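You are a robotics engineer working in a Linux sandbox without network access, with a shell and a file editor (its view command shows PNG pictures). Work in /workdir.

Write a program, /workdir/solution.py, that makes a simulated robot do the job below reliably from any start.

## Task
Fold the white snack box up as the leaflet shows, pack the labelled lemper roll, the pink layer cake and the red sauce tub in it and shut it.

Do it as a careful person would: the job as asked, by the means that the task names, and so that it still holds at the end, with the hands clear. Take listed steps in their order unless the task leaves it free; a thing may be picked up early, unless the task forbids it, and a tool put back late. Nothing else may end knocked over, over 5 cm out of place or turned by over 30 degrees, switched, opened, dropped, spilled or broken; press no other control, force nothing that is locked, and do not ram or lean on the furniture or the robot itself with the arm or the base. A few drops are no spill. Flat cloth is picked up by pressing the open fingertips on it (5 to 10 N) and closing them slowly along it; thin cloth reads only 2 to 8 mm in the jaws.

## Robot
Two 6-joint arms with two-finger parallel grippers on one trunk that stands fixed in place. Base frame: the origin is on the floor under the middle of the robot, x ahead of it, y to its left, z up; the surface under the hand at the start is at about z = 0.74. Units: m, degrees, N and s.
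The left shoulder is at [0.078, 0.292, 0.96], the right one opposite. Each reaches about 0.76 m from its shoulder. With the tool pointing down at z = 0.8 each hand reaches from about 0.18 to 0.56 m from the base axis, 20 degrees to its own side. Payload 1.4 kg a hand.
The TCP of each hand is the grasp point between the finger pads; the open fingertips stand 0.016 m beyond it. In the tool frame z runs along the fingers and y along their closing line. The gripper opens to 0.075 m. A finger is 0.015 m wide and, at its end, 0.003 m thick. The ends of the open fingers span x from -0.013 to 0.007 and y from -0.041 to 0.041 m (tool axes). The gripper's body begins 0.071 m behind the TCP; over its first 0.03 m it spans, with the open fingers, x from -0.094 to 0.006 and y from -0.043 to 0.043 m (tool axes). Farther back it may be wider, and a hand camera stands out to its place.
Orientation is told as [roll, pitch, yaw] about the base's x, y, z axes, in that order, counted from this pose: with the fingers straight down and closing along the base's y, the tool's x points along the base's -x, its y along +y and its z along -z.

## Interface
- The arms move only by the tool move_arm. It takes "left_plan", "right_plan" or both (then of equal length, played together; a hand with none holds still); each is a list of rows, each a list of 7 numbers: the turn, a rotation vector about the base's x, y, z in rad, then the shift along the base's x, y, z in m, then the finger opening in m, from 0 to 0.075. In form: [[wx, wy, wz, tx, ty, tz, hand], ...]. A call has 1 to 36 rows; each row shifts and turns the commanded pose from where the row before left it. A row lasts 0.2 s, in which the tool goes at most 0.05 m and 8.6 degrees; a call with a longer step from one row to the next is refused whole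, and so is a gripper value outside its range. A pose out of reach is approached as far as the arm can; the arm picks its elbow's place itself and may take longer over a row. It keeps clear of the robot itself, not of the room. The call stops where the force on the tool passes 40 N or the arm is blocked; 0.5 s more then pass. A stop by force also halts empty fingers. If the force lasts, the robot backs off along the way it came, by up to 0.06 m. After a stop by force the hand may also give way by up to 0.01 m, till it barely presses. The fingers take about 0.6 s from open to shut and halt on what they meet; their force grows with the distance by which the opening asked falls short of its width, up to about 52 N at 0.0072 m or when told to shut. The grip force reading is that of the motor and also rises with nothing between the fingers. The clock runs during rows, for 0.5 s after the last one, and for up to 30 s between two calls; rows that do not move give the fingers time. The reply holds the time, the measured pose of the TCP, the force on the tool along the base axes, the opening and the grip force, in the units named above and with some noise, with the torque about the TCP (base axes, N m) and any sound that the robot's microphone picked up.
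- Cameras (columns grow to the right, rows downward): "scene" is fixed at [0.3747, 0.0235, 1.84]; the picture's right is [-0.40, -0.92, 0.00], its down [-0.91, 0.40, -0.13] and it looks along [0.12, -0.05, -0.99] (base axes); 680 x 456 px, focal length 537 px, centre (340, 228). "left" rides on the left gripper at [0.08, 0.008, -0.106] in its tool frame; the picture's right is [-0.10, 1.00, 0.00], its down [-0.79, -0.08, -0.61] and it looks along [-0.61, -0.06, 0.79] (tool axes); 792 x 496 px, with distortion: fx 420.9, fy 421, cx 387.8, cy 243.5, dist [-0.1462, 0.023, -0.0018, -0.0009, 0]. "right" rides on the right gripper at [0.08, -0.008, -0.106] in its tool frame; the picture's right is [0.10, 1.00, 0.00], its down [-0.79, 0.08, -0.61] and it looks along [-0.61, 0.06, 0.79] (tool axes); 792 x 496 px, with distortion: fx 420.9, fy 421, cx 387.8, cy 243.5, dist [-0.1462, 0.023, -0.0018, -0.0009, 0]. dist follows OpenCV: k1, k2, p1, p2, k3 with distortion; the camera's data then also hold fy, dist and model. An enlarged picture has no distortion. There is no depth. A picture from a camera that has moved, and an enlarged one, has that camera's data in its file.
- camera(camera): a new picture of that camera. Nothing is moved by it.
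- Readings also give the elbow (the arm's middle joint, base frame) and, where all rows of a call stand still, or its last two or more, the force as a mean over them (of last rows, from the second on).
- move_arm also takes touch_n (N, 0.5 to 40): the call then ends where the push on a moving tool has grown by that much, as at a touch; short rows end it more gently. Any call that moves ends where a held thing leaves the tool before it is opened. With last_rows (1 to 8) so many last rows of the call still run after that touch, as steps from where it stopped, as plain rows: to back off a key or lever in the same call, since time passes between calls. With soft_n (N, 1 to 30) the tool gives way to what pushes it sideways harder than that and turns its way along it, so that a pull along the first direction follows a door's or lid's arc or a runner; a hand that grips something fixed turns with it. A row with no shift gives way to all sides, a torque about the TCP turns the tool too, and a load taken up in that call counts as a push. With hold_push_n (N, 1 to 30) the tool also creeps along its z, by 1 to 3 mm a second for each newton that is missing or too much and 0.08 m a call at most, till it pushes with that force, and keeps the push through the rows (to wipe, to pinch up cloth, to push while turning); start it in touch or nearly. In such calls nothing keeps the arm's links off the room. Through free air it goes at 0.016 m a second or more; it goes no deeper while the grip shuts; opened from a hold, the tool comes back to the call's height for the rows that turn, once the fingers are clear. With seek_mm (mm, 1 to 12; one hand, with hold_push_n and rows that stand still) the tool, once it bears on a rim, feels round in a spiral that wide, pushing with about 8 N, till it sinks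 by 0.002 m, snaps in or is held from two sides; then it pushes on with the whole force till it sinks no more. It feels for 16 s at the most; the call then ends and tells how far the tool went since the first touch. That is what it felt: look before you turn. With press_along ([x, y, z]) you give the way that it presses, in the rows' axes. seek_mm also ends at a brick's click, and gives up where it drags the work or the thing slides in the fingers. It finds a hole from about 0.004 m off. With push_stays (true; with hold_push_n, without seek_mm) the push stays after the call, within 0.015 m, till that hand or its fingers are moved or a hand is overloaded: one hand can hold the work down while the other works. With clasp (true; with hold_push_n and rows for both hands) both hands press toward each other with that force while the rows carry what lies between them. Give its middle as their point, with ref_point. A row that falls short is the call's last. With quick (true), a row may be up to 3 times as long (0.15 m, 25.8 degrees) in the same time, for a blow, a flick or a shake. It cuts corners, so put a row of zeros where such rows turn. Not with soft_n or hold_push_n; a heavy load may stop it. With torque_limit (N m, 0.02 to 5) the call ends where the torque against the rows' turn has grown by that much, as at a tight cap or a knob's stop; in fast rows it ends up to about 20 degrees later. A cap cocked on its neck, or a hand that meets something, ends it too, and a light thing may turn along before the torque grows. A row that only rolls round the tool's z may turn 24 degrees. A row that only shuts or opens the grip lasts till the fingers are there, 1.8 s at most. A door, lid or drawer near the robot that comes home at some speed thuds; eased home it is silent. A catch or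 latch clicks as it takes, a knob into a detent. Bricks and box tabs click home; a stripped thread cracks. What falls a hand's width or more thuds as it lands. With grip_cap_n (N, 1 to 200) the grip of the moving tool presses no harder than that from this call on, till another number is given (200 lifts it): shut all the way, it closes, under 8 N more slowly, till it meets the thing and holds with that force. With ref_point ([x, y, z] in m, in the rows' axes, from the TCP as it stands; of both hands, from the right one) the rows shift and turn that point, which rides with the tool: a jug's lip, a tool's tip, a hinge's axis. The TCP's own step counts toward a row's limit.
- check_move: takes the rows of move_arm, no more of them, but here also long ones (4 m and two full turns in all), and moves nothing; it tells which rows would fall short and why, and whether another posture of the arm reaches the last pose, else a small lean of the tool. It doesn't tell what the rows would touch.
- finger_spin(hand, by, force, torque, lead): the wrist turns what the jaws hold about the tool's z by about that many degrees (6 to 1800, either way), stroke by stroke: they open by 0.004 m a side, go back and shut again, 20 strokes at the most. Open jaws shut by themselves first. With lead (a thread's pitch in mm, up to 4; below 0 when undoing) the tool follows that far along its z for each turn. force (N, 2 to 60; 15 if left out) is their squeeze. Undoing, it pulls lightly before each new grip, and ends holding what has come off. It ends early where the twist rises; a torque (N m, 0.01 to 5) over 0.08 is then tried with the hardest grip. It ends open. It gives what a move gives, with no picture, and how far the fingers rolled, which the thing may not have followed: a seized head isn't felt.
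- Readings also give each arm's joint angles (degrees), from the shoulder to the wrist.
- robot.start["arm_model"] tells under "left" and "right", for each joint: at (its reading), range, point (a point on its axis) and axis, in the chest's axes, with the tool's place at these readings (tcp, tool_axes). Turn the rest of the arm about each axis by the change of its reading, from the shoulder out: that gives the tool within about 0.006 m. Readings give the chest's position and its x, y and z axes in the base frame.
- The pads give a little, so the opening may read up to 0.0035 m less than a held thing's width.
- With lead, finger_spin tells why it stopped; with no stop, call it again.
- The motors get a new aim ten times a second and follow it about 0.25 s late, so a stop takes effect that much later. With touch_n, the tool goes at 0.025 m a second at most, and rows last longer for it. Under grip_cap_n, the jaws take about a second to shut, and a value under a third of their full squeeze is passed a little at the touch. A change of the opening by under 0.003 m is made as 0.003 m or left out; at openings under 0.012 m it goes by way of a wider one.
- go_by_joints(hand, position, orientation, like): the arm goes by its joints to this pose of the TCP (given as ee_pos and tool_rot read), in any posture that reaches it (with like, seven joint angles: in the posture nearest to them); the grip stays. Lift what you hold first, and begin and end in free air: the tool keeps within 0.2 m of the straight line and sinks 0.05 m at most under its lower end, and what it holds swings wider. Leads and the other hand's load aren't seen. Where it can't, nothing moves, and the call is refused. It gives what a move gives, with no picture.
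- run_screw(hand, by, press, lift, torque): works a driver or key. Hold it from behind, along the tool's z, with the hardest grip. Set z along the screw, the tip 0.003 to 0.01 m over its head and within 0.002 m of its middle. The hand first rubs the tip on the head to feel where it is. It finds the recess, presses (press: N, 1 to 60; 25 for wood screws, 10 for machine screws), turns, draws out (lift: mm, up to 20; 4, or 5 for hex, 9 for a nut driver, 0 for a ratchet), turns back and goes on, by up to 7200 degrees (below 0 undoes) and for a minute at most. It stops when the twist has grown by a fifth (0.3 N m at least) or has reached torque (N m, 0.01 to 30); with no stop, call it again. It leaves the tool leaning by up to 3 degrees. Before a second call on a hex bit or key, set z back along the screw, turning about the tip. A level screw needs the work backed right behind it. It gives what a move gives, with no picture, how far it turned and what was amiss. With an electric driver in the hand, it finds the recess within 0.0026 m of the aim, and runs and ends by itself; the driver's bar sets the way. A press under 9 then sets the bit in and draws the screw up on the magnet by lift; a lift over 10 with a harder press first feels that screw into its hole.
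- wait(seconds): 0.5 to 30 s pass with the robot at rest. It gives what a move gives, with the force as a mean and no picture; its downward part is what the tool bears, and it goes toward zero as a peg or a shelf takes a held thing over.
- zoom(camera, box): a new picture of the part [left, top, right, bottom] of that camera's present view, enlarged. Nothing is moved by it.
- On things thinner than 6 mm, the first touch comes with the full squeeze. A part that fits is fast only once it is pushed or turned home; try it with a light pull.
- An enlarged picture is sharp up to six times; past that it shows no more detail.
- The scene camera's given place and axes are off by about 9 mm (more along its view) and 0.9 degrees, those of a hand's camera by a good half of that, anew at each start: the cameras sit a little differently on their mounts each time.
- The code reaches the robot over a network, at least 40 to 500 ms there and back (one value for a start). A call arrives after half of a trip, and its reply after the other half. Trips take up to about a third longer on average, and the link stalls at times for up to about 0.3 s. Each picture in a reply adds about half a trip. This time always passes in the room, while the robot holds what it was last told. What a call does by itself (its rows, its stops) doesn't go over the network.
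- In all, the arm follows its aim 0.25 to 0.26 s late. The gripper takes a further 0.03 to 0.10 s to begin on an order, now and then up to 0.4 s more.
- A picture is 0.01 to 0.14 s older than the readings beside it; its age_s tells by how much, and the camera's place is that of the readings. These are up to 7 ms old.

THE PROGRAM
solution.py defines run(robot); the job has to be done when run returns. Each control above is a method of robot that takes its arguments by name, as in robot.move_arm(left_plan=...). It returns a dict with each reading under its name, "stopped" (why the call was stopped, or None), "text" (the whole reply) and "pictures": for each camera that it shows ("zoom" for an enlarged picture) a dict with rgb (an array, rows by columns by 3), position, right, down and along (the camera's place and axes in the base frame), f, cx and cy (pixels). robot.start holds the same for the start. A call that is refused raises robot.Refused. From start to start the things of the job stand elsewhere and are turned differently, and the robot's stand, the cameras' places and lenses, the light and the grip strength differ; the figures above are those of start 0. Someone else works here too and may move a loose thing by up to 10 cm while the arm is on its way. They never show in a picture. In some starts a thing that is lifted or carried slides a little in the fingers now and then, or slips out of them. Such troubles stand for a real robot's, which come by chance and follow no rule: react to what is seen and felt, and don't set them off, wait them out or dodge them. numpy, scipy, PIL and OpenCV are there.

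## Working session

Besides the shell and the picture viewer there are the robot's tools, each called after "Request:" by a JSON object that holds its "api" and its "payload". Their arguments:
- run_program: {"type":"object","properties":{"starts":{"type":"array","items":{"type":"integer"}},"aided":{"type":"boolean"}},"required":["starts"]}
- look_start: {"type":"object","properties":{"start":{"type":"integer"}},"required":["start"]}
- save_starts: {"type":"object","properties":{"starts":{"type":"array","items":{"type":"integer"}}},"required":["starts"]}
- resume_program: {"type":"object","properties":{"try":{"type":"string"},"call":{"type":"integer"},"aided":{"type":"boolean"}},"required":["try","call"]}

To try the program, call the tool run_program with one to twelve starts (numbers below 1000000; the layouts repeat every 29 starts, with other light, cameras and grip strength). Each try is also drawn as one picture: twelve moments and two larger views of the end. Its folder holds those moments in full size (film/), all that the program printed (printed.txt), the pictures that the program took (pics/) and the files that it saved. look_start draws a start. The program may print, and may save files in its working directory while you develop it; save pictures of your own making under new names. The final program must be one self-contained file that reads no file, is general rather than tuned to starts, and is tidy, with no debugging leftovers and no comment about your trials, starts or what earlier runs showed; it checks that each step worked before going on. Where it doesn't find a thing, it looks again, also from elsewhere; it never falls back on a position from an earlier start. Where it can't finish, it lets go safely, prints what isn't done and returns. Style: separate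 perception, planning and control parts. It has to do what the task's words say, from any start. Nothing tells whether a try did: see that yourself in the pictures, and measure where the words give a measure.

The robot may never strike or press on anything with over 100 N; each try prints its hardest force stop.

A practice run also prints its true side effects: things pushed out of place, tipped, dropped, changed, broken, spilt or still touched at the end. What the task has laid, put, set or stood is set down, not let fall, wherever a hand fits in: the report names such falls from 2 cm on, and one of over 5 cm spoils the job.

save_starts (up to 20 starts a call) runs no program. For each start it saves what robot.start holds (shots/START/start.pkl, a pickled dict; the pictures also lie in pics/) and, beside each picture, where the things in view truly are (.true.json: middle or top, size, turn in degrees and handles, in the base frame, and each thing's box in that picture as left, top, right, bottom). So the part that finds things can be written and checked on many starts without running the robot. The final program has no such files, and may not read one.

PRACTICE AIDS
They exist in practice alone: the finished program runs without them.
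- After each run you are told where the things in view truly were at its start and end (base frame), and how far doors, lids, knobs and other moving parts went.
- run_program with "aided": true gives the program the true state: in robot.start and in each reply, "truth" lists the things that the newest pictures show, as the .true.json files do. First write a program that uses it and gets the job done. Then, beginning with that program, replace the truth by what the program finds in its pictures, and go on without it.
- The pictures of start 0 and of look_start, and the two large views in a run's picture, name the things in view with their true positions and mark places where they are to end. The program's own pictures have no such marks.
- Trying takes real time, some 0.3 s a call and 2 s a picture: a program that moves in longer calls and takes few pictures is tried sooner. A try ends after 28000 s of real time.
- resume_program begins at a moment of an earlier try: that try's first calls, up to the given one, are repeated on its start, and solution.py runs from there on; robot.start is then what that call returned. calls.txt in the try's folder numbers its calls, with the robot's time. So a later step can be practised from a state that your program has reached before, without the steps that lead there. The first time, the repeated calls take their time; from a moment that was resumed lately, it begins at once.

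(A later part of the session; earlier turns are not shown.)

```bash
cd /workdir && sed -n 328,472p src/d_plan.py
```

```text
def plan_righting(carton, side):
    """A push from behind on the lid's wing sets the back wall upright."""
    aims = [touch(carton.bent({'back': t}), ('wing', side), side * 122, 178, leaning(carton, side, 55, 22, -20), force)
            for t, force in ((43, 0), (56, 0.4), (70, 0.7), (82, 1.0), (92, 1.5))]
    out = side * carton.axes[:, 0]
    way_out = [aims[3].relaxed()] + [aims[2].relaxed().shifted(d * out) for d in (0.02, 0.05)]
    return [aims[0].shifted(0.05 * out)] + aims + way_out


def plan_side_wall(carton, side):
    """The leading finger, hooked under the free edge, raises the outer wall and lays the inner wall over level."""
    stations = ((14, 0, 48, 8, 48, 0, 1.0, 0.8), (25, 0, 47, 10, 45, 0, 1.9, 1.2), (42, 0, 43, 15, 42, 0, 1.9, 0.6),
                (65, 0, 35, 22, 42, 0, 1.9, 0), (90, 0, 22, 28, 44, 0, 2.5, 0), (90, 30, 12, 31, 46, 0, 4.5, 0),
                (90, 60, 5, 31, 44, 0.036, 4.5, -0.5), (90, 88, 0, 31, 40, 0.072, 4.5, -1.2))
    aims, inner = [], ('inner', side)
    for outer, rim, inward, forward, reach, opening, push, drag in stations:
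        bent = carton.bent({('outer', side): outer, ('rim', side): rim, inner: 0})
        axes = leaning(carton, side, inward, forward)
        leading = pad(opening, -side * np.sign(axes[:, 1] @ carton.axes[:, 0]))
        aim = touch(bent, inner, side * (170 + reach), 5, axes, push, opening, leading)
        aims.append(aim.but(force=aim.force - drag * side * bent.frames()[inner][0][:, 0]))
    return aims


def plan_tuck(carton, side):
    """One finger takes the inner wall down while the other keeps the outer wall upright."""
    inward = -side * carton.axes[:, 0]
    stations = ((84, 5, 55, 31, 0.072, 4, 1.2), (75, 12, 45, 35, 0.056, 4, 1.2), (75, 22, 34, 40, 0.052, 2.5, 1.2),
                (75, 36, 25, 44, 0.05, 1.5, 1.2), (86, 38, 25, 44, 0.028, 0.5, 1.2), (93, 38, 25, 44, 0.016, 0, 0.8))
    return [Aim(carton.at(side * x, y, z), leaning(carton, side, 0, lean), opening, force=push * inward - press * Z)
            for x, y, z, lean, opening, press, push in stations]


def side_hold(carton, side, opening, press):
    """The fingers are astride a side wall and the plate between them bears on its top."""
    return Aim(carton.at(side * 95, -29, 68), leaning(carton, side, 0, 44), opening, PLATE, -press * Z)


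def box_hold(carton, side):
    """How a hand keeps the box down: by the front wall, clear of the ear, or by its side's finished wall."""
    if carton.bends['front ear', side] < 45:
        return pinch(carton, 'front', side * 65, -72, side * 30, side).but(force=-8 * Z)
    if carton.bends['inner', side] < 45:
        return pinch(carton, 'front', side * 52, -94, side * 37, side).but(force=-8 * Z)
    if not carton.near(WORK_PLACE, 0.03, 9):
        return pinch(carton, 'front', side * 30, -98, side * 25, side).but(force=-8 * Z)
    return Aim(carton.at(side * 95, -12, 51), leaning(carton, side, 0, 56), 0.0, force=-10 * Z)


def carried(aim, start, end, panel):
    """The aim that goes along with a panel from one state of the carton to another."""
    (R0, t0), (R1, t1) = start.frames()[panel], end.frames()[panel]
    return aim.but(point=R1 @ R0.T @ (aim.point - t0) + t1, axes=R1 @ R0.T @ aim.axes)


def plan_squaring(carton, side):
    """The holding hand slides the box to its place and sets the front wall upright."""
    end = Carton(WORK_PLACE.centre, WORK_PLACE.yaw, {**carton.bends, 'front': 90})
    hold = box_hold(carton, side)
    aims = [carried(hold, carton, carton.towards(end, share), 'front') for share in (0.33, 0.66, 1)]
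    return [aim.but(force=-0.5 * Z) for aim in aims] + aims[-1:]


def plan_bracing(hold, aims):
    """The holding hand's aims: it takes most of the other hand's level force."""
    forces = [-0.8 * level(aim.force) for aim in aims]
    return [hold.but(force=hold.force + f, moment=hold.moment + np.cross(level(aim.point - hold.point), f))
            for aim, f in zip(aims, forces)]


def plan_flap(carton, side):
    """The pinched flap is turned by a couple that leaves the lid's crease unloaded; then the upper finger goes on."""
    def grip(angle):
        return pinch(carton.bent({'flap': angle}), 'flap', side * 45, 288, side * 48, side)

    crease, couple = carton.on('lid', side * 45, 246), 0.28
    force = -couple / 0.1195 * carton.normal('lid')
    aims = [aim.but(force=force, moment=couple * carton.axes[:, 0] + np.cross(crease - aim.point, force))
            for aim in map(grip, (22, 40, 58, 76))]
    for t, pitch, opening, back, down in ((76, 76, 0.0, 1.3, 5.2), (80, 74, 0.012, 1.4, 5.4), (92, 70, 0.03, 1.9, 5.4),
                                          (108, 66, 0.03, 2.6, 5.2)):
        axes = grip(pitch).axes
        aims.append(Aim(carton.bent({'flap': t, 'lid': 6}).on('flap', side * 45, 288, 0), axes, opening,
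                        pad(opening, np.sign(axes[2, 1])), carton.axes @ vec(0, back, -down)))
    return aims


def plan_wing(carton, side, peak):
    """The front finger takes the wing round, low down, where that hardly bends the lid, and with the force `peak` where
    the crease resists most; then wing and lid are squeezed together, briefly if the wing has been round before.
    Gives the push, the squeeze and the way out."""
    wing, axes = ('wing', side), leaning(carton, side, 52, 0, -90)
    stations = ((0, 2.5, 0.064), (15, 5, 0.064), (28, peak, 0.064), (32, peak, 0.064), (45, peak - 0.5, 0.064),
                (60, peak - 1.2, 0.064), (90, 5, 0.064), (115, 4.8, 0.06), (138, 4.8, 0.04))
    aims = [touch(carton.bent({wing: t}), wing, side * 129, 175, axes, push, opening, front_pad(carton, axes, opening))
            for t, push, opening in stations]
    shut = Aim(carton.on('lid', side * 52, 173, 3), axes, 0.0)
    leave = [aims[-1].relaxed(), aims[-2].relaxed(), aims[-3].withdrawn(0.01), aims[-3].withdrawn(0.06)]
    if carton.bends[wing] > 60:
        return [aims[-4].relaxed()] + aims[-3:], [shut] * 5, leave
    return [aims[0].relaxed().shifted(0.018 * carton.axes[:, 1])] + aims, [shut] * 10, leave


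FORK = 0.037
WING_PASSES = 86.5  # a wing that is bent less than this comes down on the top of the side wall


def plan_fork_entry(carton, side, lead):
    """The front fingertip takes the flap down, square to it, and follows the lid as that gives and comes back;
    the other comes to lie behind the lid. A forward force of `lead` makes up for the joints' friction."""
    axes, aims, rest = leaning(carton, side, 55, 0, 90), [], carton.bends['flap']
    for share, opening, ahead in ((0, 0.068, 0.5), (0.25, 0.068, 1), (0.5, 0.066, 1), (0.75, 0.06, 0.5), (1, 0.052, 0)):
        angle, push = rest + share * (114 - rest), 0.3 + 5.5 * share
        bent = carton.bent({'flap': angle,
                            'lid': carton.bends['lid'] + push * (46 + 119.5 * cosd(angle)) / 22 + 3 * share})
        corner = front_pad(carton, axes, opening) + 6.5 * MM * X
        aims.append(Aim(bent.on('flap', side * 25, 291, 0), axes, opening, corner,
                        push * bent.normal('flap') - ahead * lead * carton.axes[:, 1]))
    return [aims[0].relaxed().shifted(-0.02 * carton.normal('flap'))] + aims


def lid_fork(carton, side, angle):
    """The fingertips are astride the flap's crease, and press so steeply that the table's friction holds the box."""
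    bent = carton.bent({'lid': angle, 'flap': np.interp(angle, (20, 62), (127, 117))})
    axes = leaning(carton, side, np.interp(angle, (5, 60), (52, 32)), np.interp(angle, (5, 60), (0, 22)), 90)
    across = -np.sign(axes[:, 1] @ carton.axes[:, 1]) * axes[:, 1] * FORK / 2
    faces = np.array([bent.normal('lid'), bent.normal('flap'), carton.axes[:, 0]])
    touched = [bent.on('lid', 0, 246, 0) + across, bent.on('flap', 0, 246, 0) - across, carton.at(side * 25, 0)]
    middle = np.linalg.solve(faces, (faces * touched).sum(1))
    push = carton.axes @ pointing(-Y, np.interp(angle, (0, 12, 65), (0, 10, 4)))
    lever = np.cross(middle - bent.on('lid', 0, 126.5), push) @ carton.axes[:, 0]
    force = np.interp(angle - carton.bends['lid'], (0, 12), (4.0, 0.28 / max(lever, 0.05)))
    return Aim(middle, axes, FORK, vec(5, 0, 16) * MM, force * push)


def plan_shutting(carton, side, start):
    """The front finger lets the flap go and passes over the front wall; the rear one presses the lid home."""
    aims = []
    for t, forward, opening, press in ((start + 3, 6, 0.05, 3.0), (max(start + 6, 82), 2, 0.064, 3.5),
                                       (91, 2, 0.064, 8)):
        axes = leaning(carton, side, 32, forward, 90)
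        rear = (front_pad(carton, axes, opening) + 6.5 * MM * X) * vec(1, -1, 1)
        aims.append(Aim(carton.bent({'lid': t}).on('lid', side * 25, 210, 0), axes, opening, rear, -press * Z))
    return aims
```

```bash
cd /workdir && sed -n 1,400p src/g_job.py
```

```text
# ----------------------------------------------------------------------------
# The job
# ----------------------------------------------------------------------------
class Job:
    def __init__(self, robot):
        self.estimate = Estimate()
        self.arms = Arms(robot, self.estimate)
        self.eyes = Eyes(robot, self.arms)
        self.tabletop, self.bench = self.eyes.tabletop, None
        self.loose, self.missed, self.holding = {}, [], set()
        self.homes = {hand: raised_aim(hand) if self.eyes.shadow(hand, rest_aim(hand)) > 0.3 else rest_aim(hand)
                      for hand in HANDS}

    @property
    def carton(self):
        return self.estimate.carton()

    def note(self, text):
        pass

    def persist(self, step, *args, tries=5):
        """Does a step; after a setback clears the hands and does it again."""
        for attempt in range(1, tries):
            try:
                return step(*args)
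            except Setback as setback:
                self.note('setback: %s' % setback)
                print('Trying again: %s.' % setback)
                self.clear_hands(keep_hold=attempt == 1)
        return step(*args)

    def give_up(self):
        """Lets go of everything, by the plainest means if need be."""
        try:
            self.clear_hands(keep_hold=False)
        except Setback:
            for hand in HANDS:
                self.arms.escape(hand, OPEN)

    # Moving the hands

    def obstacles(self, but=None):
        snacks = [snack.points() for name, snack in self.loose.items() if name != but]
        return np.vstack([carton_points(self.carton, ('base',)), self.tabletop.obstacles()] + snacks)

    def travel(self, hand, goal):
        arms, other = self.arms, OTHER[hand]
        obstacles = np.vstack([self.obstacles(),
                               piece_points(robot_pieces(other, arms.joints(other), arms.opening(other)))])
        arms.swing({hand: plan_travel(hand, arms.aim[hand], goal, obstacles)})
        arms.realign(hand)

    def retire(self, *hands, to=None):
        for hand in hands:
            goal = to(hand) if to else self.homes[hand]
            if np.linalg.norm(self.arms.aim[hand].point - goal.point) > 0.005:
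                self.travel(hand, goal)

    def let_up(self, *hands, back=0.03):
        aims = {hand: self.arms.aim[hand] for hand in hands}
        self.arms.follow({hand: [aim.relaxed(), aim.withdrawn(back)] for hand, aim in aims.items()}, pace=0.02)

    def press(self, hand, aims):
        """Pushes as hard as the aims ask, or as the robot's force limit allows."""
        try:
            self.arms.follow({hand: aims})
        except Stopped:
            self.arms.follow({hand: [aims[-1].relaxed()], OTHER[hand]: [self.arms.aim[OTHER[hand]]]})

    def take(self, hand, grip, opening, back, rise=0.0):
        """Comes in along the fingers and shuts them on card."""
        self.travel(hand, grip.but(opening=opening).withdrawn(back).shifted(rise * Z))
        if not self.holding:
            self.confirm_box()
        self.arms.follow({hand: [grip.relaxed().but(opening=opening)]}, pace=0.02)
        self.shut_on_card(hand, [grip.relaxed(), grip], 35)

    def shut_on_card(self, hand, aims, force=25):
        self.arms.follow({hand: aims}, grip_cap_n=force)
        self.check_card(hand)

    def check_card(self, hand):
        if self.arms.opening(hand) < 0.0012:
            raise Setback('the %s hand does not have the card' % hand)

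    def let_go(self, hand, opening=0.02, back=0.06, rise=0.015):
        aim = self.arms.aim[hand].relaxed()
        opened = aim.but(opening=opening)
        self.holding.discard(hand)
        self.arms.follow({hand: [aim] + [opened] * 3 + [opened.withdrawn(back).shifted(rise * Z)]}, pace=0.02)

    def clear_hands(self, keep_hold):
        """The hands stop pushing, open, draw back from where they truly are and go to rest."""
        kept = {hand for hand in self.holding if keep_hold and self.arms.opening(hand) > 0.0012}
        if self.holding and not kept and max(self.carton.bends['inner', side] for side in HAND_AT) < 45:
            self.estimate.expect_bend('front', 61, 5)
        for hand in sorted(set(HANDS) - kept, key=lambda hand: (hand in self.holding, hand)):
            now = self.arms.actual(hand).relaxed()
            if np.linalg.norm(now.point - self.homes[hand].point) > 0.03:
                now = now.but(opening=min(self.arms.opening(hand) + 0.014, OPEN))
                way = [now] * 4 + [aim for aim in (now.withdrawn(0.04), now.withdrawn(0.09))
                                   if reach_margin(hand, [aim]) > 2]
                try:
                    self.arms.follow({hand: way}, pace=0.02)
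                    self.retire(hand)
                except Setback:
                    self.arms.escape(hand, now.opening)
                    self.retire(hand)
        self.holding = kept

    # Finding things

    def views_from_elsewhere(self, *scene_views):
        """Ever more views of the table, for as long as they are asked for; hands that hold the box stay."""
        free = [hand for hand in HANDS if hand not in self.holding]
        for from_afar, from_near in ((None, rest_aim), (lookout_aim, lookout_aim)):
            self.retire(*free, to=from_afar)
            yield from (look() for look in scene_views)
            self.retire(*free, to=from_near)
            yield from (self.eyes.view(hand) for hand in free)

    def find_box(self, twists=range(-36, 37, 6), least=0.55):
        for view in self.views_from_elsewhere(lambda: self.eyes.view('scene')):
            if self.eyes.search_box(view, twists, least):
                return view
        raise Setback('the box is not to be seen')

    def look_at_box(self, shift=0.006, twist=2, least=0.4):
        self.estimate.doubt_place(shift, twist)
        if self.carton.bends['back'] > 45:
            self.estimate.doubt_bends(['lid', 'flap', ('wing', 1), ('wing', -1)], 1)
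        if not self.eyes.refine(self.eyes.box_view(), least=least):
            self.find_box(least=least)
        self.note('looked')

    def confirm_box(self):
        """Makes sure that the box, which no hand holds, has stayed in its place."""
        planned = self.carton
        self.estimate.doubt_place(0.003, 1)
        if not (self.eyes.refine(self.eyes.box_view(), least=0.42) and self.carton.near(planned, 0.007, 3)):
            raise Setback('the box is not where it was')

    def check_bend(self, crease, least, most, cameras):
        """Measures a crease with the first of the cameras that shows it."""
        for camera in cameras:
            view = self.eyes.box_view() if camera == 'scene' else self.eyes.view(camera)
            angle = self.eyes.measure_bend(view, crease, 0, most)
            self.note('measured %s %s' % (crease, angle))
            if angle is not None:
                if angle < least:
                    raise Setback('a panel has sprung back to %.0f degrees' % angle)
                return

    def find_snacks(self, snacks):
        """Looks round each snack's last place, then all over the table."""
        def area(x, y, half):
            return lambda: self.eyes.close_up(vec(x, y, TABLE) + cuboid((-half, half), (-half, half), (0,)))

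        areas = [area(*self.loose[snack.name].foot[:2], 0.13) for snack in snacks if snack.name in self.loose]
        best = {snack.name: (None, 0.3) for snack in snacks}
        for view in self.views_from_elsewhere(*areas, *(area(0.46, y, 0.25) for y in (0.22, -0.38, -0.05))):
            for snack in snacks:
                seen = self.eyes.spot(view, snack.at(TABLE * Z, 0))
                best[snack.name] = max(best[snack.name], seen, key=lambda pair: pair[1])
            if min(score for _, score in best.values()) > 0.5:
                break
        for name, (snack, _) in best.items():
            if snack is None:
                raise Setback('the %s is not to be seen' % name)
            self.loose[name] = snack
        self.note('snacks %s' % [float(round(score, 2)) for _, score in best.values()])

    def calibrate(self, count):
        """Each hand's camera looks at the flat blank, which shows where the hand truly is."""
        views = []
        for hand in HANDS:
            for aim in plan_survey(hand, self.carton)[:count]:
                self.travel(hand, aim)
                view = self.eyes.view(hand)
                if self.estimate.mount_spread(hand) > 0.002:
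                    self.estimate.learn_mount(view)
                views += [view] if self.eyes.refine(view, WIDE_SEARCH) else []
            self.retire(hand)
        return views

    def survey(self):
        first = [self.eyes.wrap(self.eyes.robot.start['pictures'][hand], hand) for hand in HANDS]
        for view in first:
            self.estimate.learn_mount(view)
        self.arms.swing({hand: [self.homes[hand]] for hand in HANDS})
        views = [self.eyes.scene, self.find_box(range(0, 360, 6))] + self.calibrate(3)
        self.retire(*HANDS, to=rest_aim)
        self.eyes.map_table(views + [self.eyes.view(hand) for hand in HANDS])
        side = 1 if cosd(self.carton.yaw) < 0 else -1
        self.bench = Bench(side, self.tabletop.overrun(Bench(side, 0).flat))
        self.find_snacks(SNACKS)

    # Moving the snacks

    def pick(self, snack, grip):
        """Comes down on a snack in steps, looking again before each, and gives it as it was gripped."""
        hand, arms = grip.hand, self.arms
        self.travel(hand, grip.approach(snack)[0])
        for step, tolerance in ((1, 0.03), (2, 0.015)):
            seen, score = self.eyes.spot(self.eyes.view(hand), snack, in_place=True)
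            twist = 0 if seen is None or snack.round else wrap(seen.yaw - snack.yaw, 180)
            self.note('seen %.2f' % score)
            if score < 0.3 or np.linalg.norm(seen.foot - snack.foot) > tolerance or abs(twist) > 25:
                raise Setback('the %s is not where it was' % snack.name)
            snack = self.loose[snack.name] = snack.at(seen.foot, snack.yaw + twist)
            arms.follow({hand: [grip.approach(snack)[step]]})
        arms.settle(hand)
        arms.follow({hand: [grip.shut(snack)] * 10}, grip_cap_n=snack.squeeze)
        self.note('gripped')
        self.check_grip(snack, grip)
        return snack

    def has(self, snack, grip):
        """The fingers are as wide as the snack, and they feel it or the hand's camera sees it between them."""
        hand, arms = grip.hand, self.arms
        self.note('has force %.1f share %.2f' % (arms.grip_force(hand), self.eyes.colour_share(self.eyes.view(hand), grip.held(snack, arms.actual(hand)))))
        held = grip.held(snack, arms.actual(hand))
        return abs(arms.opening(hand) - grip.width(snack)) < 0.012 and (
            arms.grip_force(hand) > 0.8 or self.eyes.colour_share(self.eyes.view(hand), held) > 0.15)

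    def check_grip(self, snack, grip):
        if not self.has(snack, grip):
            raise Setback('the %s is not in the fingers' % snack.name)

    def carry(self, grip, stations):
        """Fingers told to shut keep their grip under a lower cap, but don't squeeze anew as soft food gives."""
        snack = stations[0]
        self.arms.follow({grip.hand: [aim for _, aim in grip.carry(stations)]}, pace=0.015,
                         in_order=lambda: self.has(snack, grip),
                         grip_cap_n=snack.squeeze * (1 if grip.by_ends(snack) else 0.5))

    def set_down(self, snack, grip):
        hand = grip.hand
        self.arms.follow({hand: [self.arms.aim[hand].but(force=-1.5 * Z)]})
        self.note('set down')
        self.let_go(hand, grip.width(snack) + 0.007, HOVER, 0)

    def put_back(self, grip, stations):
        """After a setback a snack that is still in the fingers goes back the way it came."""
        self.arms.wait(2)
        if self.has(stations[0], grip):
            way, now = grip.carry(stations), self.arms.actual(grip.hand).relaxed()
            reached = int(np.argmin([np.linalg.norm(aim.point - now.point) for _, aim in way]))
            self.arms.aim[grip.hand] = now.but(opening=way[0][1].opening)
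            self.carry(grip, [snack for snack, _ in way[reached::-1]] + stations[:1])
            self.set_down(stations[0], grip)

    def move(self, grip, stations, halts, check=lambda: None):
        """Picks a snack and takes it through its stations; at those in `halts` the grip and more are checked."""
        self.missed.append(stations[0].foot)
        snack = self.pick(stations[0], grip)
        stations = [snack] + stations[1:]
        try:
            for first, last in zip((0,) + halts, halts):
                self.carry(grip, stations[first:last + 1])
                self.check_grip(snack, grip)
                check()
            self.carry(grip, stations[halts[-1]:])
        except Setback:
            self.note('trouble')
            self.put_back(grip, stations)
            raise
        self.set_down(snack, grip)
        self.loose[snack.name] = stations[-1]
        self.missed.pop()

    def misses(self, snack):
        """How many moves have failed from the place where a snack stands; each rules out the grip that was tried."""
        return sum(np.linalg.norm(foot - snack.foot) < 0.02 for foot in self.missed)

    def park(self, name):
        """Moves a snack that is in the way, or that could not be packed as it stands."""
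        self.find_box()
        self.find_snacks([self.loose[name]])
        snack, obstacles = self.loose[name], self.obstacles(but=name)
        swept = swept_points(self.carton, self.bench, self.tabletop)
        if crowding(snack.foot, swept, []) > 0.008 or not any(packing_grips(snack, obstacles)):
            self.move_aside(snack, swept)

    def move_aside(self, snack, swept):
        others = [other for other in self.loose.values() if other is not snack]
        plan = plan_parking(snack, others, swept, self.tabletop, self.obstacles(but=snack.name), self.misses(snack))
        if plan is None:
            raise Setback('the %s cannot be moved aside' % snack.name)
        self.move(*plan, halts=(2,))
        parked = self.loose[snack.name]
        self.find_snacks([parked])
        if np.linalg.norm(self.loose[snack.name].foot - parked.foot) > 0.04:
            raise Setback('the %s is not where it was put' % snack.name)

    def make_room(self):
        for snack in SNACKS:
            self.persist(self.park, snack.name)

    def lies_in_box(self, name):
        self.find_snacks([self.loose[name]])
        return (abs(self.carton.local(self.loose[name].foot))[:2] < (85, 55)).all()

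    def way_into_box(self, name):
        """The plan for packing a snack; one that allows none as it stands is first put where it does."""
        for _ in range(3):
            snack = self.loose[name]
            plan = plan_packing(snack, self.carton, self.obstacles(but=name), self.misses(snack))
            if plan:
                return plan
            self.move_aside(snack, np.vstack([carton_points(self.carton) + shift * Y for shift in (-0.04, 0, 0.04)]))
        raise Setback('there is no way to get the %s into the box' % name)

    def pack(self, name):
        self.look_at_box()
        if not self.carton.near(WORK_PLACE, 0.03, 9):
            self.fetch_box()
        if not self.lies_in_box(name):
            self.move(*self.way_into_box(name), halts=(3, 4), check=self.confirm_box)
            self.retire(*HANDS)
            self.look_at_box()
            if not self.lies_in_box(name):
                raise Setback('the %s is not in the box' % name)
        del self.loose[name]

    # Bringing the blank to the bench

    def bring_blank(self):
        for _ in range(8):
            self.find_box()
            self.note('blank')
            carton, goal = self.carton, self.bench.flat
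            if carton.near(goal, 0.014, 4):
                return
            way = plan_slide_way(carton, carton.towards(goal, 1 / FOLLOWS), self.tabletop)
            strokes = plan_slide(way, self.tabletop)
            if strokes is None:
                way = plan_slide_way(carton, Carton(way[-1].centre, carton.yaw), self.tabletop)
                strokes = plan_drag(way, self.tabletop)
            for hand, aims in strokes.items():
                self.travel(hand, aims[0].withdrawn(0.03))
            self.confirm_box()
            self.arms.follow({hand: [aims[0].relaxed()] + aims for hand, aims in strokes.items()}, pace=0.015)
            self.note('slid')
            self.let_up(*strokes)
            end = carton.towards(way[max(map(len, strokes.values())) - 1], FOLLOWS)
            self.estimate.expect_place(end.centre, end.yaw, 0.02, 6)
        raise Setback('the blank does not follow the fingers')

    def lay_out(self):
        """Leaves the flat blank at its place on the bench, with room round it."""
        self.make_room()
        if not self.carton.near(self.bench.flat, 0.014, 4):
            self.bring_blank()
            self.make_room()
        self.calibrate(5)
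        self.look_at_box()

    # Folding

    def tip_base(self, hand, hold):
        """With the back wall held flat, the base is raised and let down again; gives the tilt that it keeps."""
        side, arms = self.bench.side, self.arms
        push = self.carton.axes[:, 1]
        self.estimate.flat = 'back'
        for squeeze in (9.5, 10.5, 11.5, 11.5):
            self.travel(hand, plan_raising(self.carton, side, squeeze)[0].relaxed().shifted(0.02 * Z - 0.007 * push))
            self.estimate.doubt_place(0.003, 1)
            self.eyes.refine(self.eyes.view(hand))
            aims, down = plan_raising(self.carton, side, squeeze), -2.4 * Z * (self.carton.bends['back'] < 2)
            to_edge = [aims[0].shifted(-0.006 * push).but(force=down), aims[0].but(force=5 * push + down)]
            arms.follow({hand: to_edge}, pace=0.007)
            self.note('edge')
            arms.follow({hand: aims, OTHER[hand]: plan_counter(hold, aims)})
            arms.wait(2)
            self.note('raised')
            off = [aims[-1].relaxed(), aims[-1].relaxed().shifted(-0.09 * push)]
            arms.follow({hand: off, OTHER[hand]: [hold]}, pace=0.02)
            facing_edge = front_grip(self.carton.bent({'back': 22}), side, -92, 0.05, 23).withdrawn(0.06)
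            arms.follow({hand: [facing_edge]}, pace=0.03)
            tilt = self.eyes.measure_bend(self.eyes.view(hand), 'back', 0, 45)
            self.note('tilt %s' % tilt)
            if tilt is not None and tilt > 18.5:
                return tilt
        self.estimate.flat = 'base'
        raise Setback('the base did not come up')

    def raise_walls(self):
        """Folds the back wall and the front wall, and turns the box with its front toward the robot."""
        bench, side, arms = self.bench, self.bench.side, self.arms
        self.look_at_box()
        if not self.carton.near(bench.flat, 0.025, 7):
            self.lay_out()
        hand, holder, hold = HAND_AT[-side], HAND_AT[side], back_wall_hold(self.carton, side)
        self.travel(holder, hold.withdrawn(0.03))
        self.confirm_box()
        arms.follow({holder: [hold.relaxed(), hold]})
        tilt = self.tip_base(hand, hold)
```

```bash
cd /workdir && sed -n 400,700p src/g_job.py
```

```text
        tilt = self.tip_base(hand, hold)
        around = front_grip(self.carton, side, -92, 0.05, max(45 - tilt, 0))
        grip = front_grip(self.carton.bent({'back': 45}), side)
        arms.follow({hand: [around.withdrawn(0.04), around, grip.but(opening=0.012)]})
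        self.shut_on_card(hand, [grip])
        self.estimate.expect_bend('back', 45, 3)
        self.let_up(holder)
        self.retire(holder)
        self.note('pinched')
        arms.follow({hand: plan_overfolding(self.carton, bench)}, pace=0.02)
        arms.wait(15)
        self.note('overfolded')
        self.check_card(hand)
        arms.follow({hand: plan_front_wall(bench)}, pace=0.02)
        arms.wait(10)
        self.note('front bent')
        eased = bench.turned.bent({'front': 76})
        arms.follow({hand: plan_turning(bench) + [front_grip(eased, side)]}, pace=0.02)
        self.note('turned')
        self.check_card(hand)
        self.let_go(hand, 0.03, 0.11, 0)
        self.estimate.flat = 'base'
        self.estimate.expect_place(eased.centre, eased.yaw, 0.012, 4)
        self.estimate.expect_bend('front', 68, 5)
        self.estimate.expect_bend('back', 67, 5)
        self.estimate.doubt_bends(['lid'], 2)
        self.retire(hand)
        self.look_at_box()
        self.check_bend('back', 40, 90, ('scene',) + HANDS)

    def take_box(self, side):
        """A hand takes the box, which no hand holds, and brings it to its place."""
        self.look_at_box()
        self.take(HAND_AT[side], box_hold(self.carton, side).relaxed(), 0.03, 0.055, 0.015)
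        self.arms.follow({HAND_AT[side]: plan_squaring(self.carton, side)}, pace=0.015)
        self.estimate.expect_place(WORK_PLACE.centre, WORK_PLACE.yaw, 0.006, 2)
        self.estimate.expect_bend('front', 89, 2)
        self.holding.add(HAND_AT[side])

    def fetch_box(self):
        """Brings the walled box back to its place from wherever it has got to."""
        side = -1 if self.carton.centre[1] > 0 else 1
        self.take_box(side)
        self.let_go(HAND_AT[side])
        self.retire(HAND_AT[side])
        self.look_at_box()

    def hold_box(self, side):
        """The hand of one side comes to hold the box, and the other hand is free."""
        hand = HAND_AT[side]
        if not self.holding:
            self.look_at_box()
            if self.carton.bends['inner', side] > 45 and not self.carton.near(WORK_PLACE, 0.03, 9):
                self.fetch_box()
            self.take_box(side)
        elif hand not in self.holding:
            self.take(hand, box_hold(self.carton, side), 0.026, 0.055, 0.015)
            self.holding.add(hand)
        if OTHER[hand] in self.holding:
            self.let_go(OTHER[hand])
        self.look_at_box()

    def release_box(self):
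        for hand in sorted(self.holding):
            self.let_go(hand)
        self.retire(*HANDS)

    def work(self, hand, aims, **options):
        """One hand goes through its aims while the other holds the box against it."""
        holder = OTHER[hand]
        hold = self.arms.aim[holder]
        self.arms.follow({hand: aims + aims[-1:], holder: plan_bracing(hold, aims) + [hold]}, **options)
        self.check_card(holder)

    def fold_ear(self, ear, side):
        self.hold_box(-side)
        hand, carton = HAND_AT[side], self.carton
        if ear == 'front ear':
            aims = plan_front_ear(carton, side)
            self.travel(hand, aims[0].withdrawn(0.06))
        else:
            aims = plan_back_ear(carton, side)
            self.travel(hand, aims[0].shifted(0.05 * side * carton.axes[:, 0] + 0.01 * Z))
            self.estimate.expect_bend('back', 57, 5)
        self.work(hand, aims)
        self.estimate.expect_bend((ear, side), 93, 5)
        self.note(ear)
        self.check_bend((ear, side), 60, 125, (hand, 'scene') if ear == 'front ear' else ('scene', hand))

    def right_back_wall(self, side):
        self.hold_box(-side)
        hand, aims = HAND_AT[side], plan_righting(self.carton, side)
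        self.travel(hand, aims[0])
        self.arms.follow({hand: aims[1:]}, pace=0.015)
        self.estimate.expect_bend('back', 80, 3)
        self.eyes.measure_bend(self.eyes.box_view(), 'back', 60, 95)

    def roll_side_wall(self, side):
        """The holder tips the box about a line on its own side, so that a finger gets under the free edge."""
        self.hold_box(-side)
        hand, holder, arms, carton = HAND_AT[side], HAND_AT[-side], self.arms, self.carton
        pivot = 98 if carton.bends['inner', -side] > 45 else 150
        aims, hold, out = plan_side_wall(carton, side), arms.aim[holder], side * carton.axes[:, 0]
        under = aims[0].relaxed()
        self.travel(hand, under.shifted(0.035 * out + 0.01 * Z))
        tipped = hold.relaxed().turned(carton.at(-pivot * side, 0), carton.axes[:, 1], -8 * side)
        arms.follow({holder: [hold.relaxed(), tipped]})
        self.note('tilted')
        arms.follow({hand: [under.shifted(0.03 * out), under]})
        arms.follow({hand: aims[:1], holder: [hold.relaxed(), hold]})
        self.work(hand, aims[1:])
        self.note('laid over lag %.0f' % (arms.lag(hand)[2] * 1e3))
        beside = np.array([carton.at(side * x, y) for x in (150, 220) for y in (-45, 45)])
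        if arms.lag(hand)[2] < -0.003 and self.eyes.shows_card(beside):
            raise Setback('the finger missed the edge of a side wall')
        arms.follow({hand: plan_tuck(carton, side)})
        self.note('tucked')
        heard = arms.clicks
        for force in (25, 35, 50):
            arms.follow({hand: [arms.aim[hand].relaxed().but(opening=0.0)] * 3}, grip_cap_n=force)
            if arms.opening(hand) < 0.0115:
                break
        self.note('shut %d' % force)
        if arms.opening(hand) < 0.005:
            raise Setback('a side wall is not between the fingers')
        arms.follow({hand: [side_hold(carton, side, 0.0, 0)]}, grip_cap_n=25)
        for _ in range(5):
            clicked = arms.clicks >= heard + 2
            self.press(hand, [side_hold(carton, side, 0.0, 16)] * 3)
            self.press(hand, [side_hold(carton, side, 0.013, press) for press in (16, 26, 26)])
            self.note('press')
            if clicked:
                break
        if arms.clicks == heard:
            raise Setback('the tabs of a side wall did not click home')
        arms.follow({hand: [side_hold(carton, side, 0.013, 8), side_hold(carton, side, 0.0, 8)]}, grip_cap_n=20)
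        for crease in ('outer', 'rim', 'inner', 'front ear', 'back ear'):
            self.estimate.expect_bend((crease, side), 90, 1)
        for wall in ('front', 'back'):
            self.estimate.expect_bend(wall, 88, 2)
        self.holding.add(hand)
        self.note('clicks %d' % (arms.clicks - heard))

    def fold_flap(self, side):
        self.hold_box(-side)
        hand, aims = HAND_AT[side], plan_flap(self.carton, side)
        self.take(hand, aims[0].relaxed(), 0.06, 0.04)
        self.work(hand, aims[:4])
        self.note('flap turned')
        self.work(hand, aims[4:] + aims[-1:] * 5, pace=0.008)
        self.note('flap pushed')
        self.work(hand, [aims[-2].relaxed(), aims[-2].relaxed().shifted(0.02 * Z).withdrawn(0.06)])
        self.estimate.expect_bend('flap', 62, 2)

    def squeeze_wing(self, side, peak):
        """The wing has come round if the fingers shut on two layers of card."""
        hand = HAND_AT[side]
        push, squeeze, leave = plan_wing(self.carton, side, peak)
        self.travel(hand, push[0].withdrawn(0.04))
        self.work(hand, push)
        self.note('wing pushed')
        self.work(hand, squeeze, grip_cap_n=20)
        self.note('wing squeezed')
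        folded = self.arms.opening(hand) > 0.0048
        self.work(hand, leave)
        self.estimate.expect_bend(('wing', side), *((90, 3) if folded else (15, 12)))

    def wing_passes(self, side):
        """Whether the wing is bent far enough to go into the box; the hand on its side looks at it from above."""
        hand, wing = HAND_AT[side], ('wing', side)
        if self.carton.bends[wing] > 60:
            self.travel(hand, plan_wing(self.carton, side, 0)[2][-1])
            angle = self.eyes.measure_bend(self.eyes.view(hand), wing, 65, 110)
            self.note('measured %s %s' % (wing, angle))
        return self.carton.bends[wing] > WING_PASSES

    def fold_wing(self, side):
        self.hold_box(-side)
        if self.wing_passes(side):
            return
        for peak in (6.7, 7.5, 8.3):
            self.squeeze_wing(side, peak)
            if self.wing_passes(side):
                return
            self.look_at_box()
        raise Setback('a wing of the lid does not stay bent')

    def set_fork(self, side):
        """The fingers get astride the flap's crease, with the flap folded far enough to pass the front wall."""
        hand = HAND_AT[side]
        for lead in (0.7, 1.4, 0.0):
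            self.travel(hand, plan_fork_entry(self.carton, side, 0)[0].withdrawn(0.02))
            self.estimate.doubt_bends(['lid', 'flap'], 3)
            self.eyes.refine(self.eyes.view(hand), least=0.4)
            self.note('looked')
            aims = plan_fork_entry(self.carton, side, lead)
            self.work(hand, aims)
            self.note('entered lag %s' % (self.arms.lag(hand) @ self.carton.axes * 1e3).round())
            if np.linalg.norm(self.arms.lag(hand)) < 0.04:
                self.work(hand, [lid_fork(self.carton, side, self.carton.bends['lid'] + 4)])
                self.note('astride lag %s' % (self.arms.lag(hand) @ self.carton.axes * 1e3).round())
                if abs(self.arms.lag(hand)[2] + 0.004) < 0.016 and self.arms.opening(hand) < FORK + 0.004:
                    return
            self.work(hand, [self.arms.actual(hand).relaxed().but(opening=0.068), aims[0]])
        raise Setback('the flap did not go between the fingers')

    def lift_fork(self, hand, lid):
        """The fingers open and rise off the lid, which keeps about the angle `lid`."""
        now = self.arms.actual(hand).relaxed()
        opened = now.but(opening=OPEN)
        self.estimate.expect_bend('lid', lid, 8)
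        self.estimate.expect_bend('flap', 82, 4)
        self.arms.follow({hand: [now, opened.shifted(0.03 * Z), opened.shifted(0.1 * Z)]})
        self.note('lifted')

    def lower_lid(self, side):
        hand, arms, carton, angle = HAND_AT[side], self.arms, self.carton, 54
        arms.follow({hand: [lid_fork(carton, side, t) for t in (6, 14, 26, 40, angle)]})
        self.note('lid %d lag %.0f' % (angle, arms.lag(hand)[2] * 1e3))
        if arms.lag(hand)[2] > 0.015:
            self.lift_fork(hand, 7)
            for wing in HAND_AT:
                self.estimate.expect_bend(('wing', wing), WING_PASSES - 3, 1)
            raise Setback('the lid does not go down')
        for _ in range(6):
            now = arms.actual(hand)
            spare = (now.point[2] - abs(now.axes[2, 1]) * FORK / 2 - TABLE) / MM - 77
            if spare < 3:
                break
            angle += np.clip(spare / 2, 2, 8)
            arms.follow({hand: [lid_fork(carton, side, angle)]})
            self.note('lid %d' % angle)
        aims = plan_shutting(carton, side, 70)
        arms.follow({hand: aims})
        self.note('shutting lag %.0f' % (arms.lag(hand)[2] * 1e3))
        if arms.lag(hand)[2] > 0.01:
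            self.lift_fork(hand, 30)
            raise Setback('the lid does not go home')
        arms.wait(7)
        arms.follow({hand: [aims[-1].relaxed(), aims[-1].relaxed().shifted(0.08 * Z)]})

    def shut_lid(self, side):
        hand = HAND_AT[side]
        for wing in [wing for wing in (-side, side) if self.carton.bends['wing', wing] < WING_PASSES - 2]:
            self.fold_wing(wing)
        self.hold_box(-side)
        self.set_fork(side)
        self.let_go(OTHER[hand])
        self.retire(OTHER[hand])
        self.lower_lid(side)
        self.retire(hand)
        for crease in ('lid', 'flap'):
            self.estimate.expect_bend(crease, 90, 2)
        self.look_at_box(0.012, 3)
        self.travel(hand, side_lookout(self.carton, side))
        angle = self.eyes.measure_by_outline(self.eyes.view(hand), 'lid', 30, 92)
        self.note('measured lid %s' % angle)
        self.retire(hand)
        if angle < 82:
            self.estimate.expect_bend('lid', angle, 4)
            raise Setback('the lid has sprung open again')


def job_steps(job):
    """The steps in the leaflet's order. The ears are folded first on the side whose wall is rolled in last."""
    def first():
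        return -job.bench.side

    return ([('find the box and the snacks', job.survey), ('lay the blank out', job.lay_out),
             ('raise the front and back walls', job.raise_walls)]
            + [('fold a %s in' % ear, lambda ear=ear, sign=sign: job.fold_ear(ear, sign * first()))
               for sign in (1, -1) for ear in ('back ear', 'front ear')]
            + [('set the back wall upright', lambda: job.right_back_wall(-first())),
               ('roll the first side wall in', lambda: job.roll_side_wall(-first())),
               ('roll the second side wall in', lambda: job.roll_side_wall(first())),
               ('let the box go', job.release_box)]
            + [('pack the %s' % snack.name, lambda snack=snack: job.pack(snack.name)) for snack in SNACKS]
            + [('bend the tuck flap', lambda: job.fold_flap(1)), ('bend the right wing', lambda: job.fold_wing(1)),
               ('bend the left wing', lambda: job.fold_wing(-1)), ('shut the lid', lambda: job.shut_lid(-1))])


def run(robot):
    job = Job(robot)
    steps = job_steps(job)
    for index, (_, step) in enumerate(steps):
        try:
            job.persist(step)
        except Exception as trouble:
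            print('Gave up: %s. Not done: %s.' % (trouble, '; '.join(name for name, _ in steps[index:])))
            job.give_up()
            return
    print('The box is folded, packed and shut.')
```

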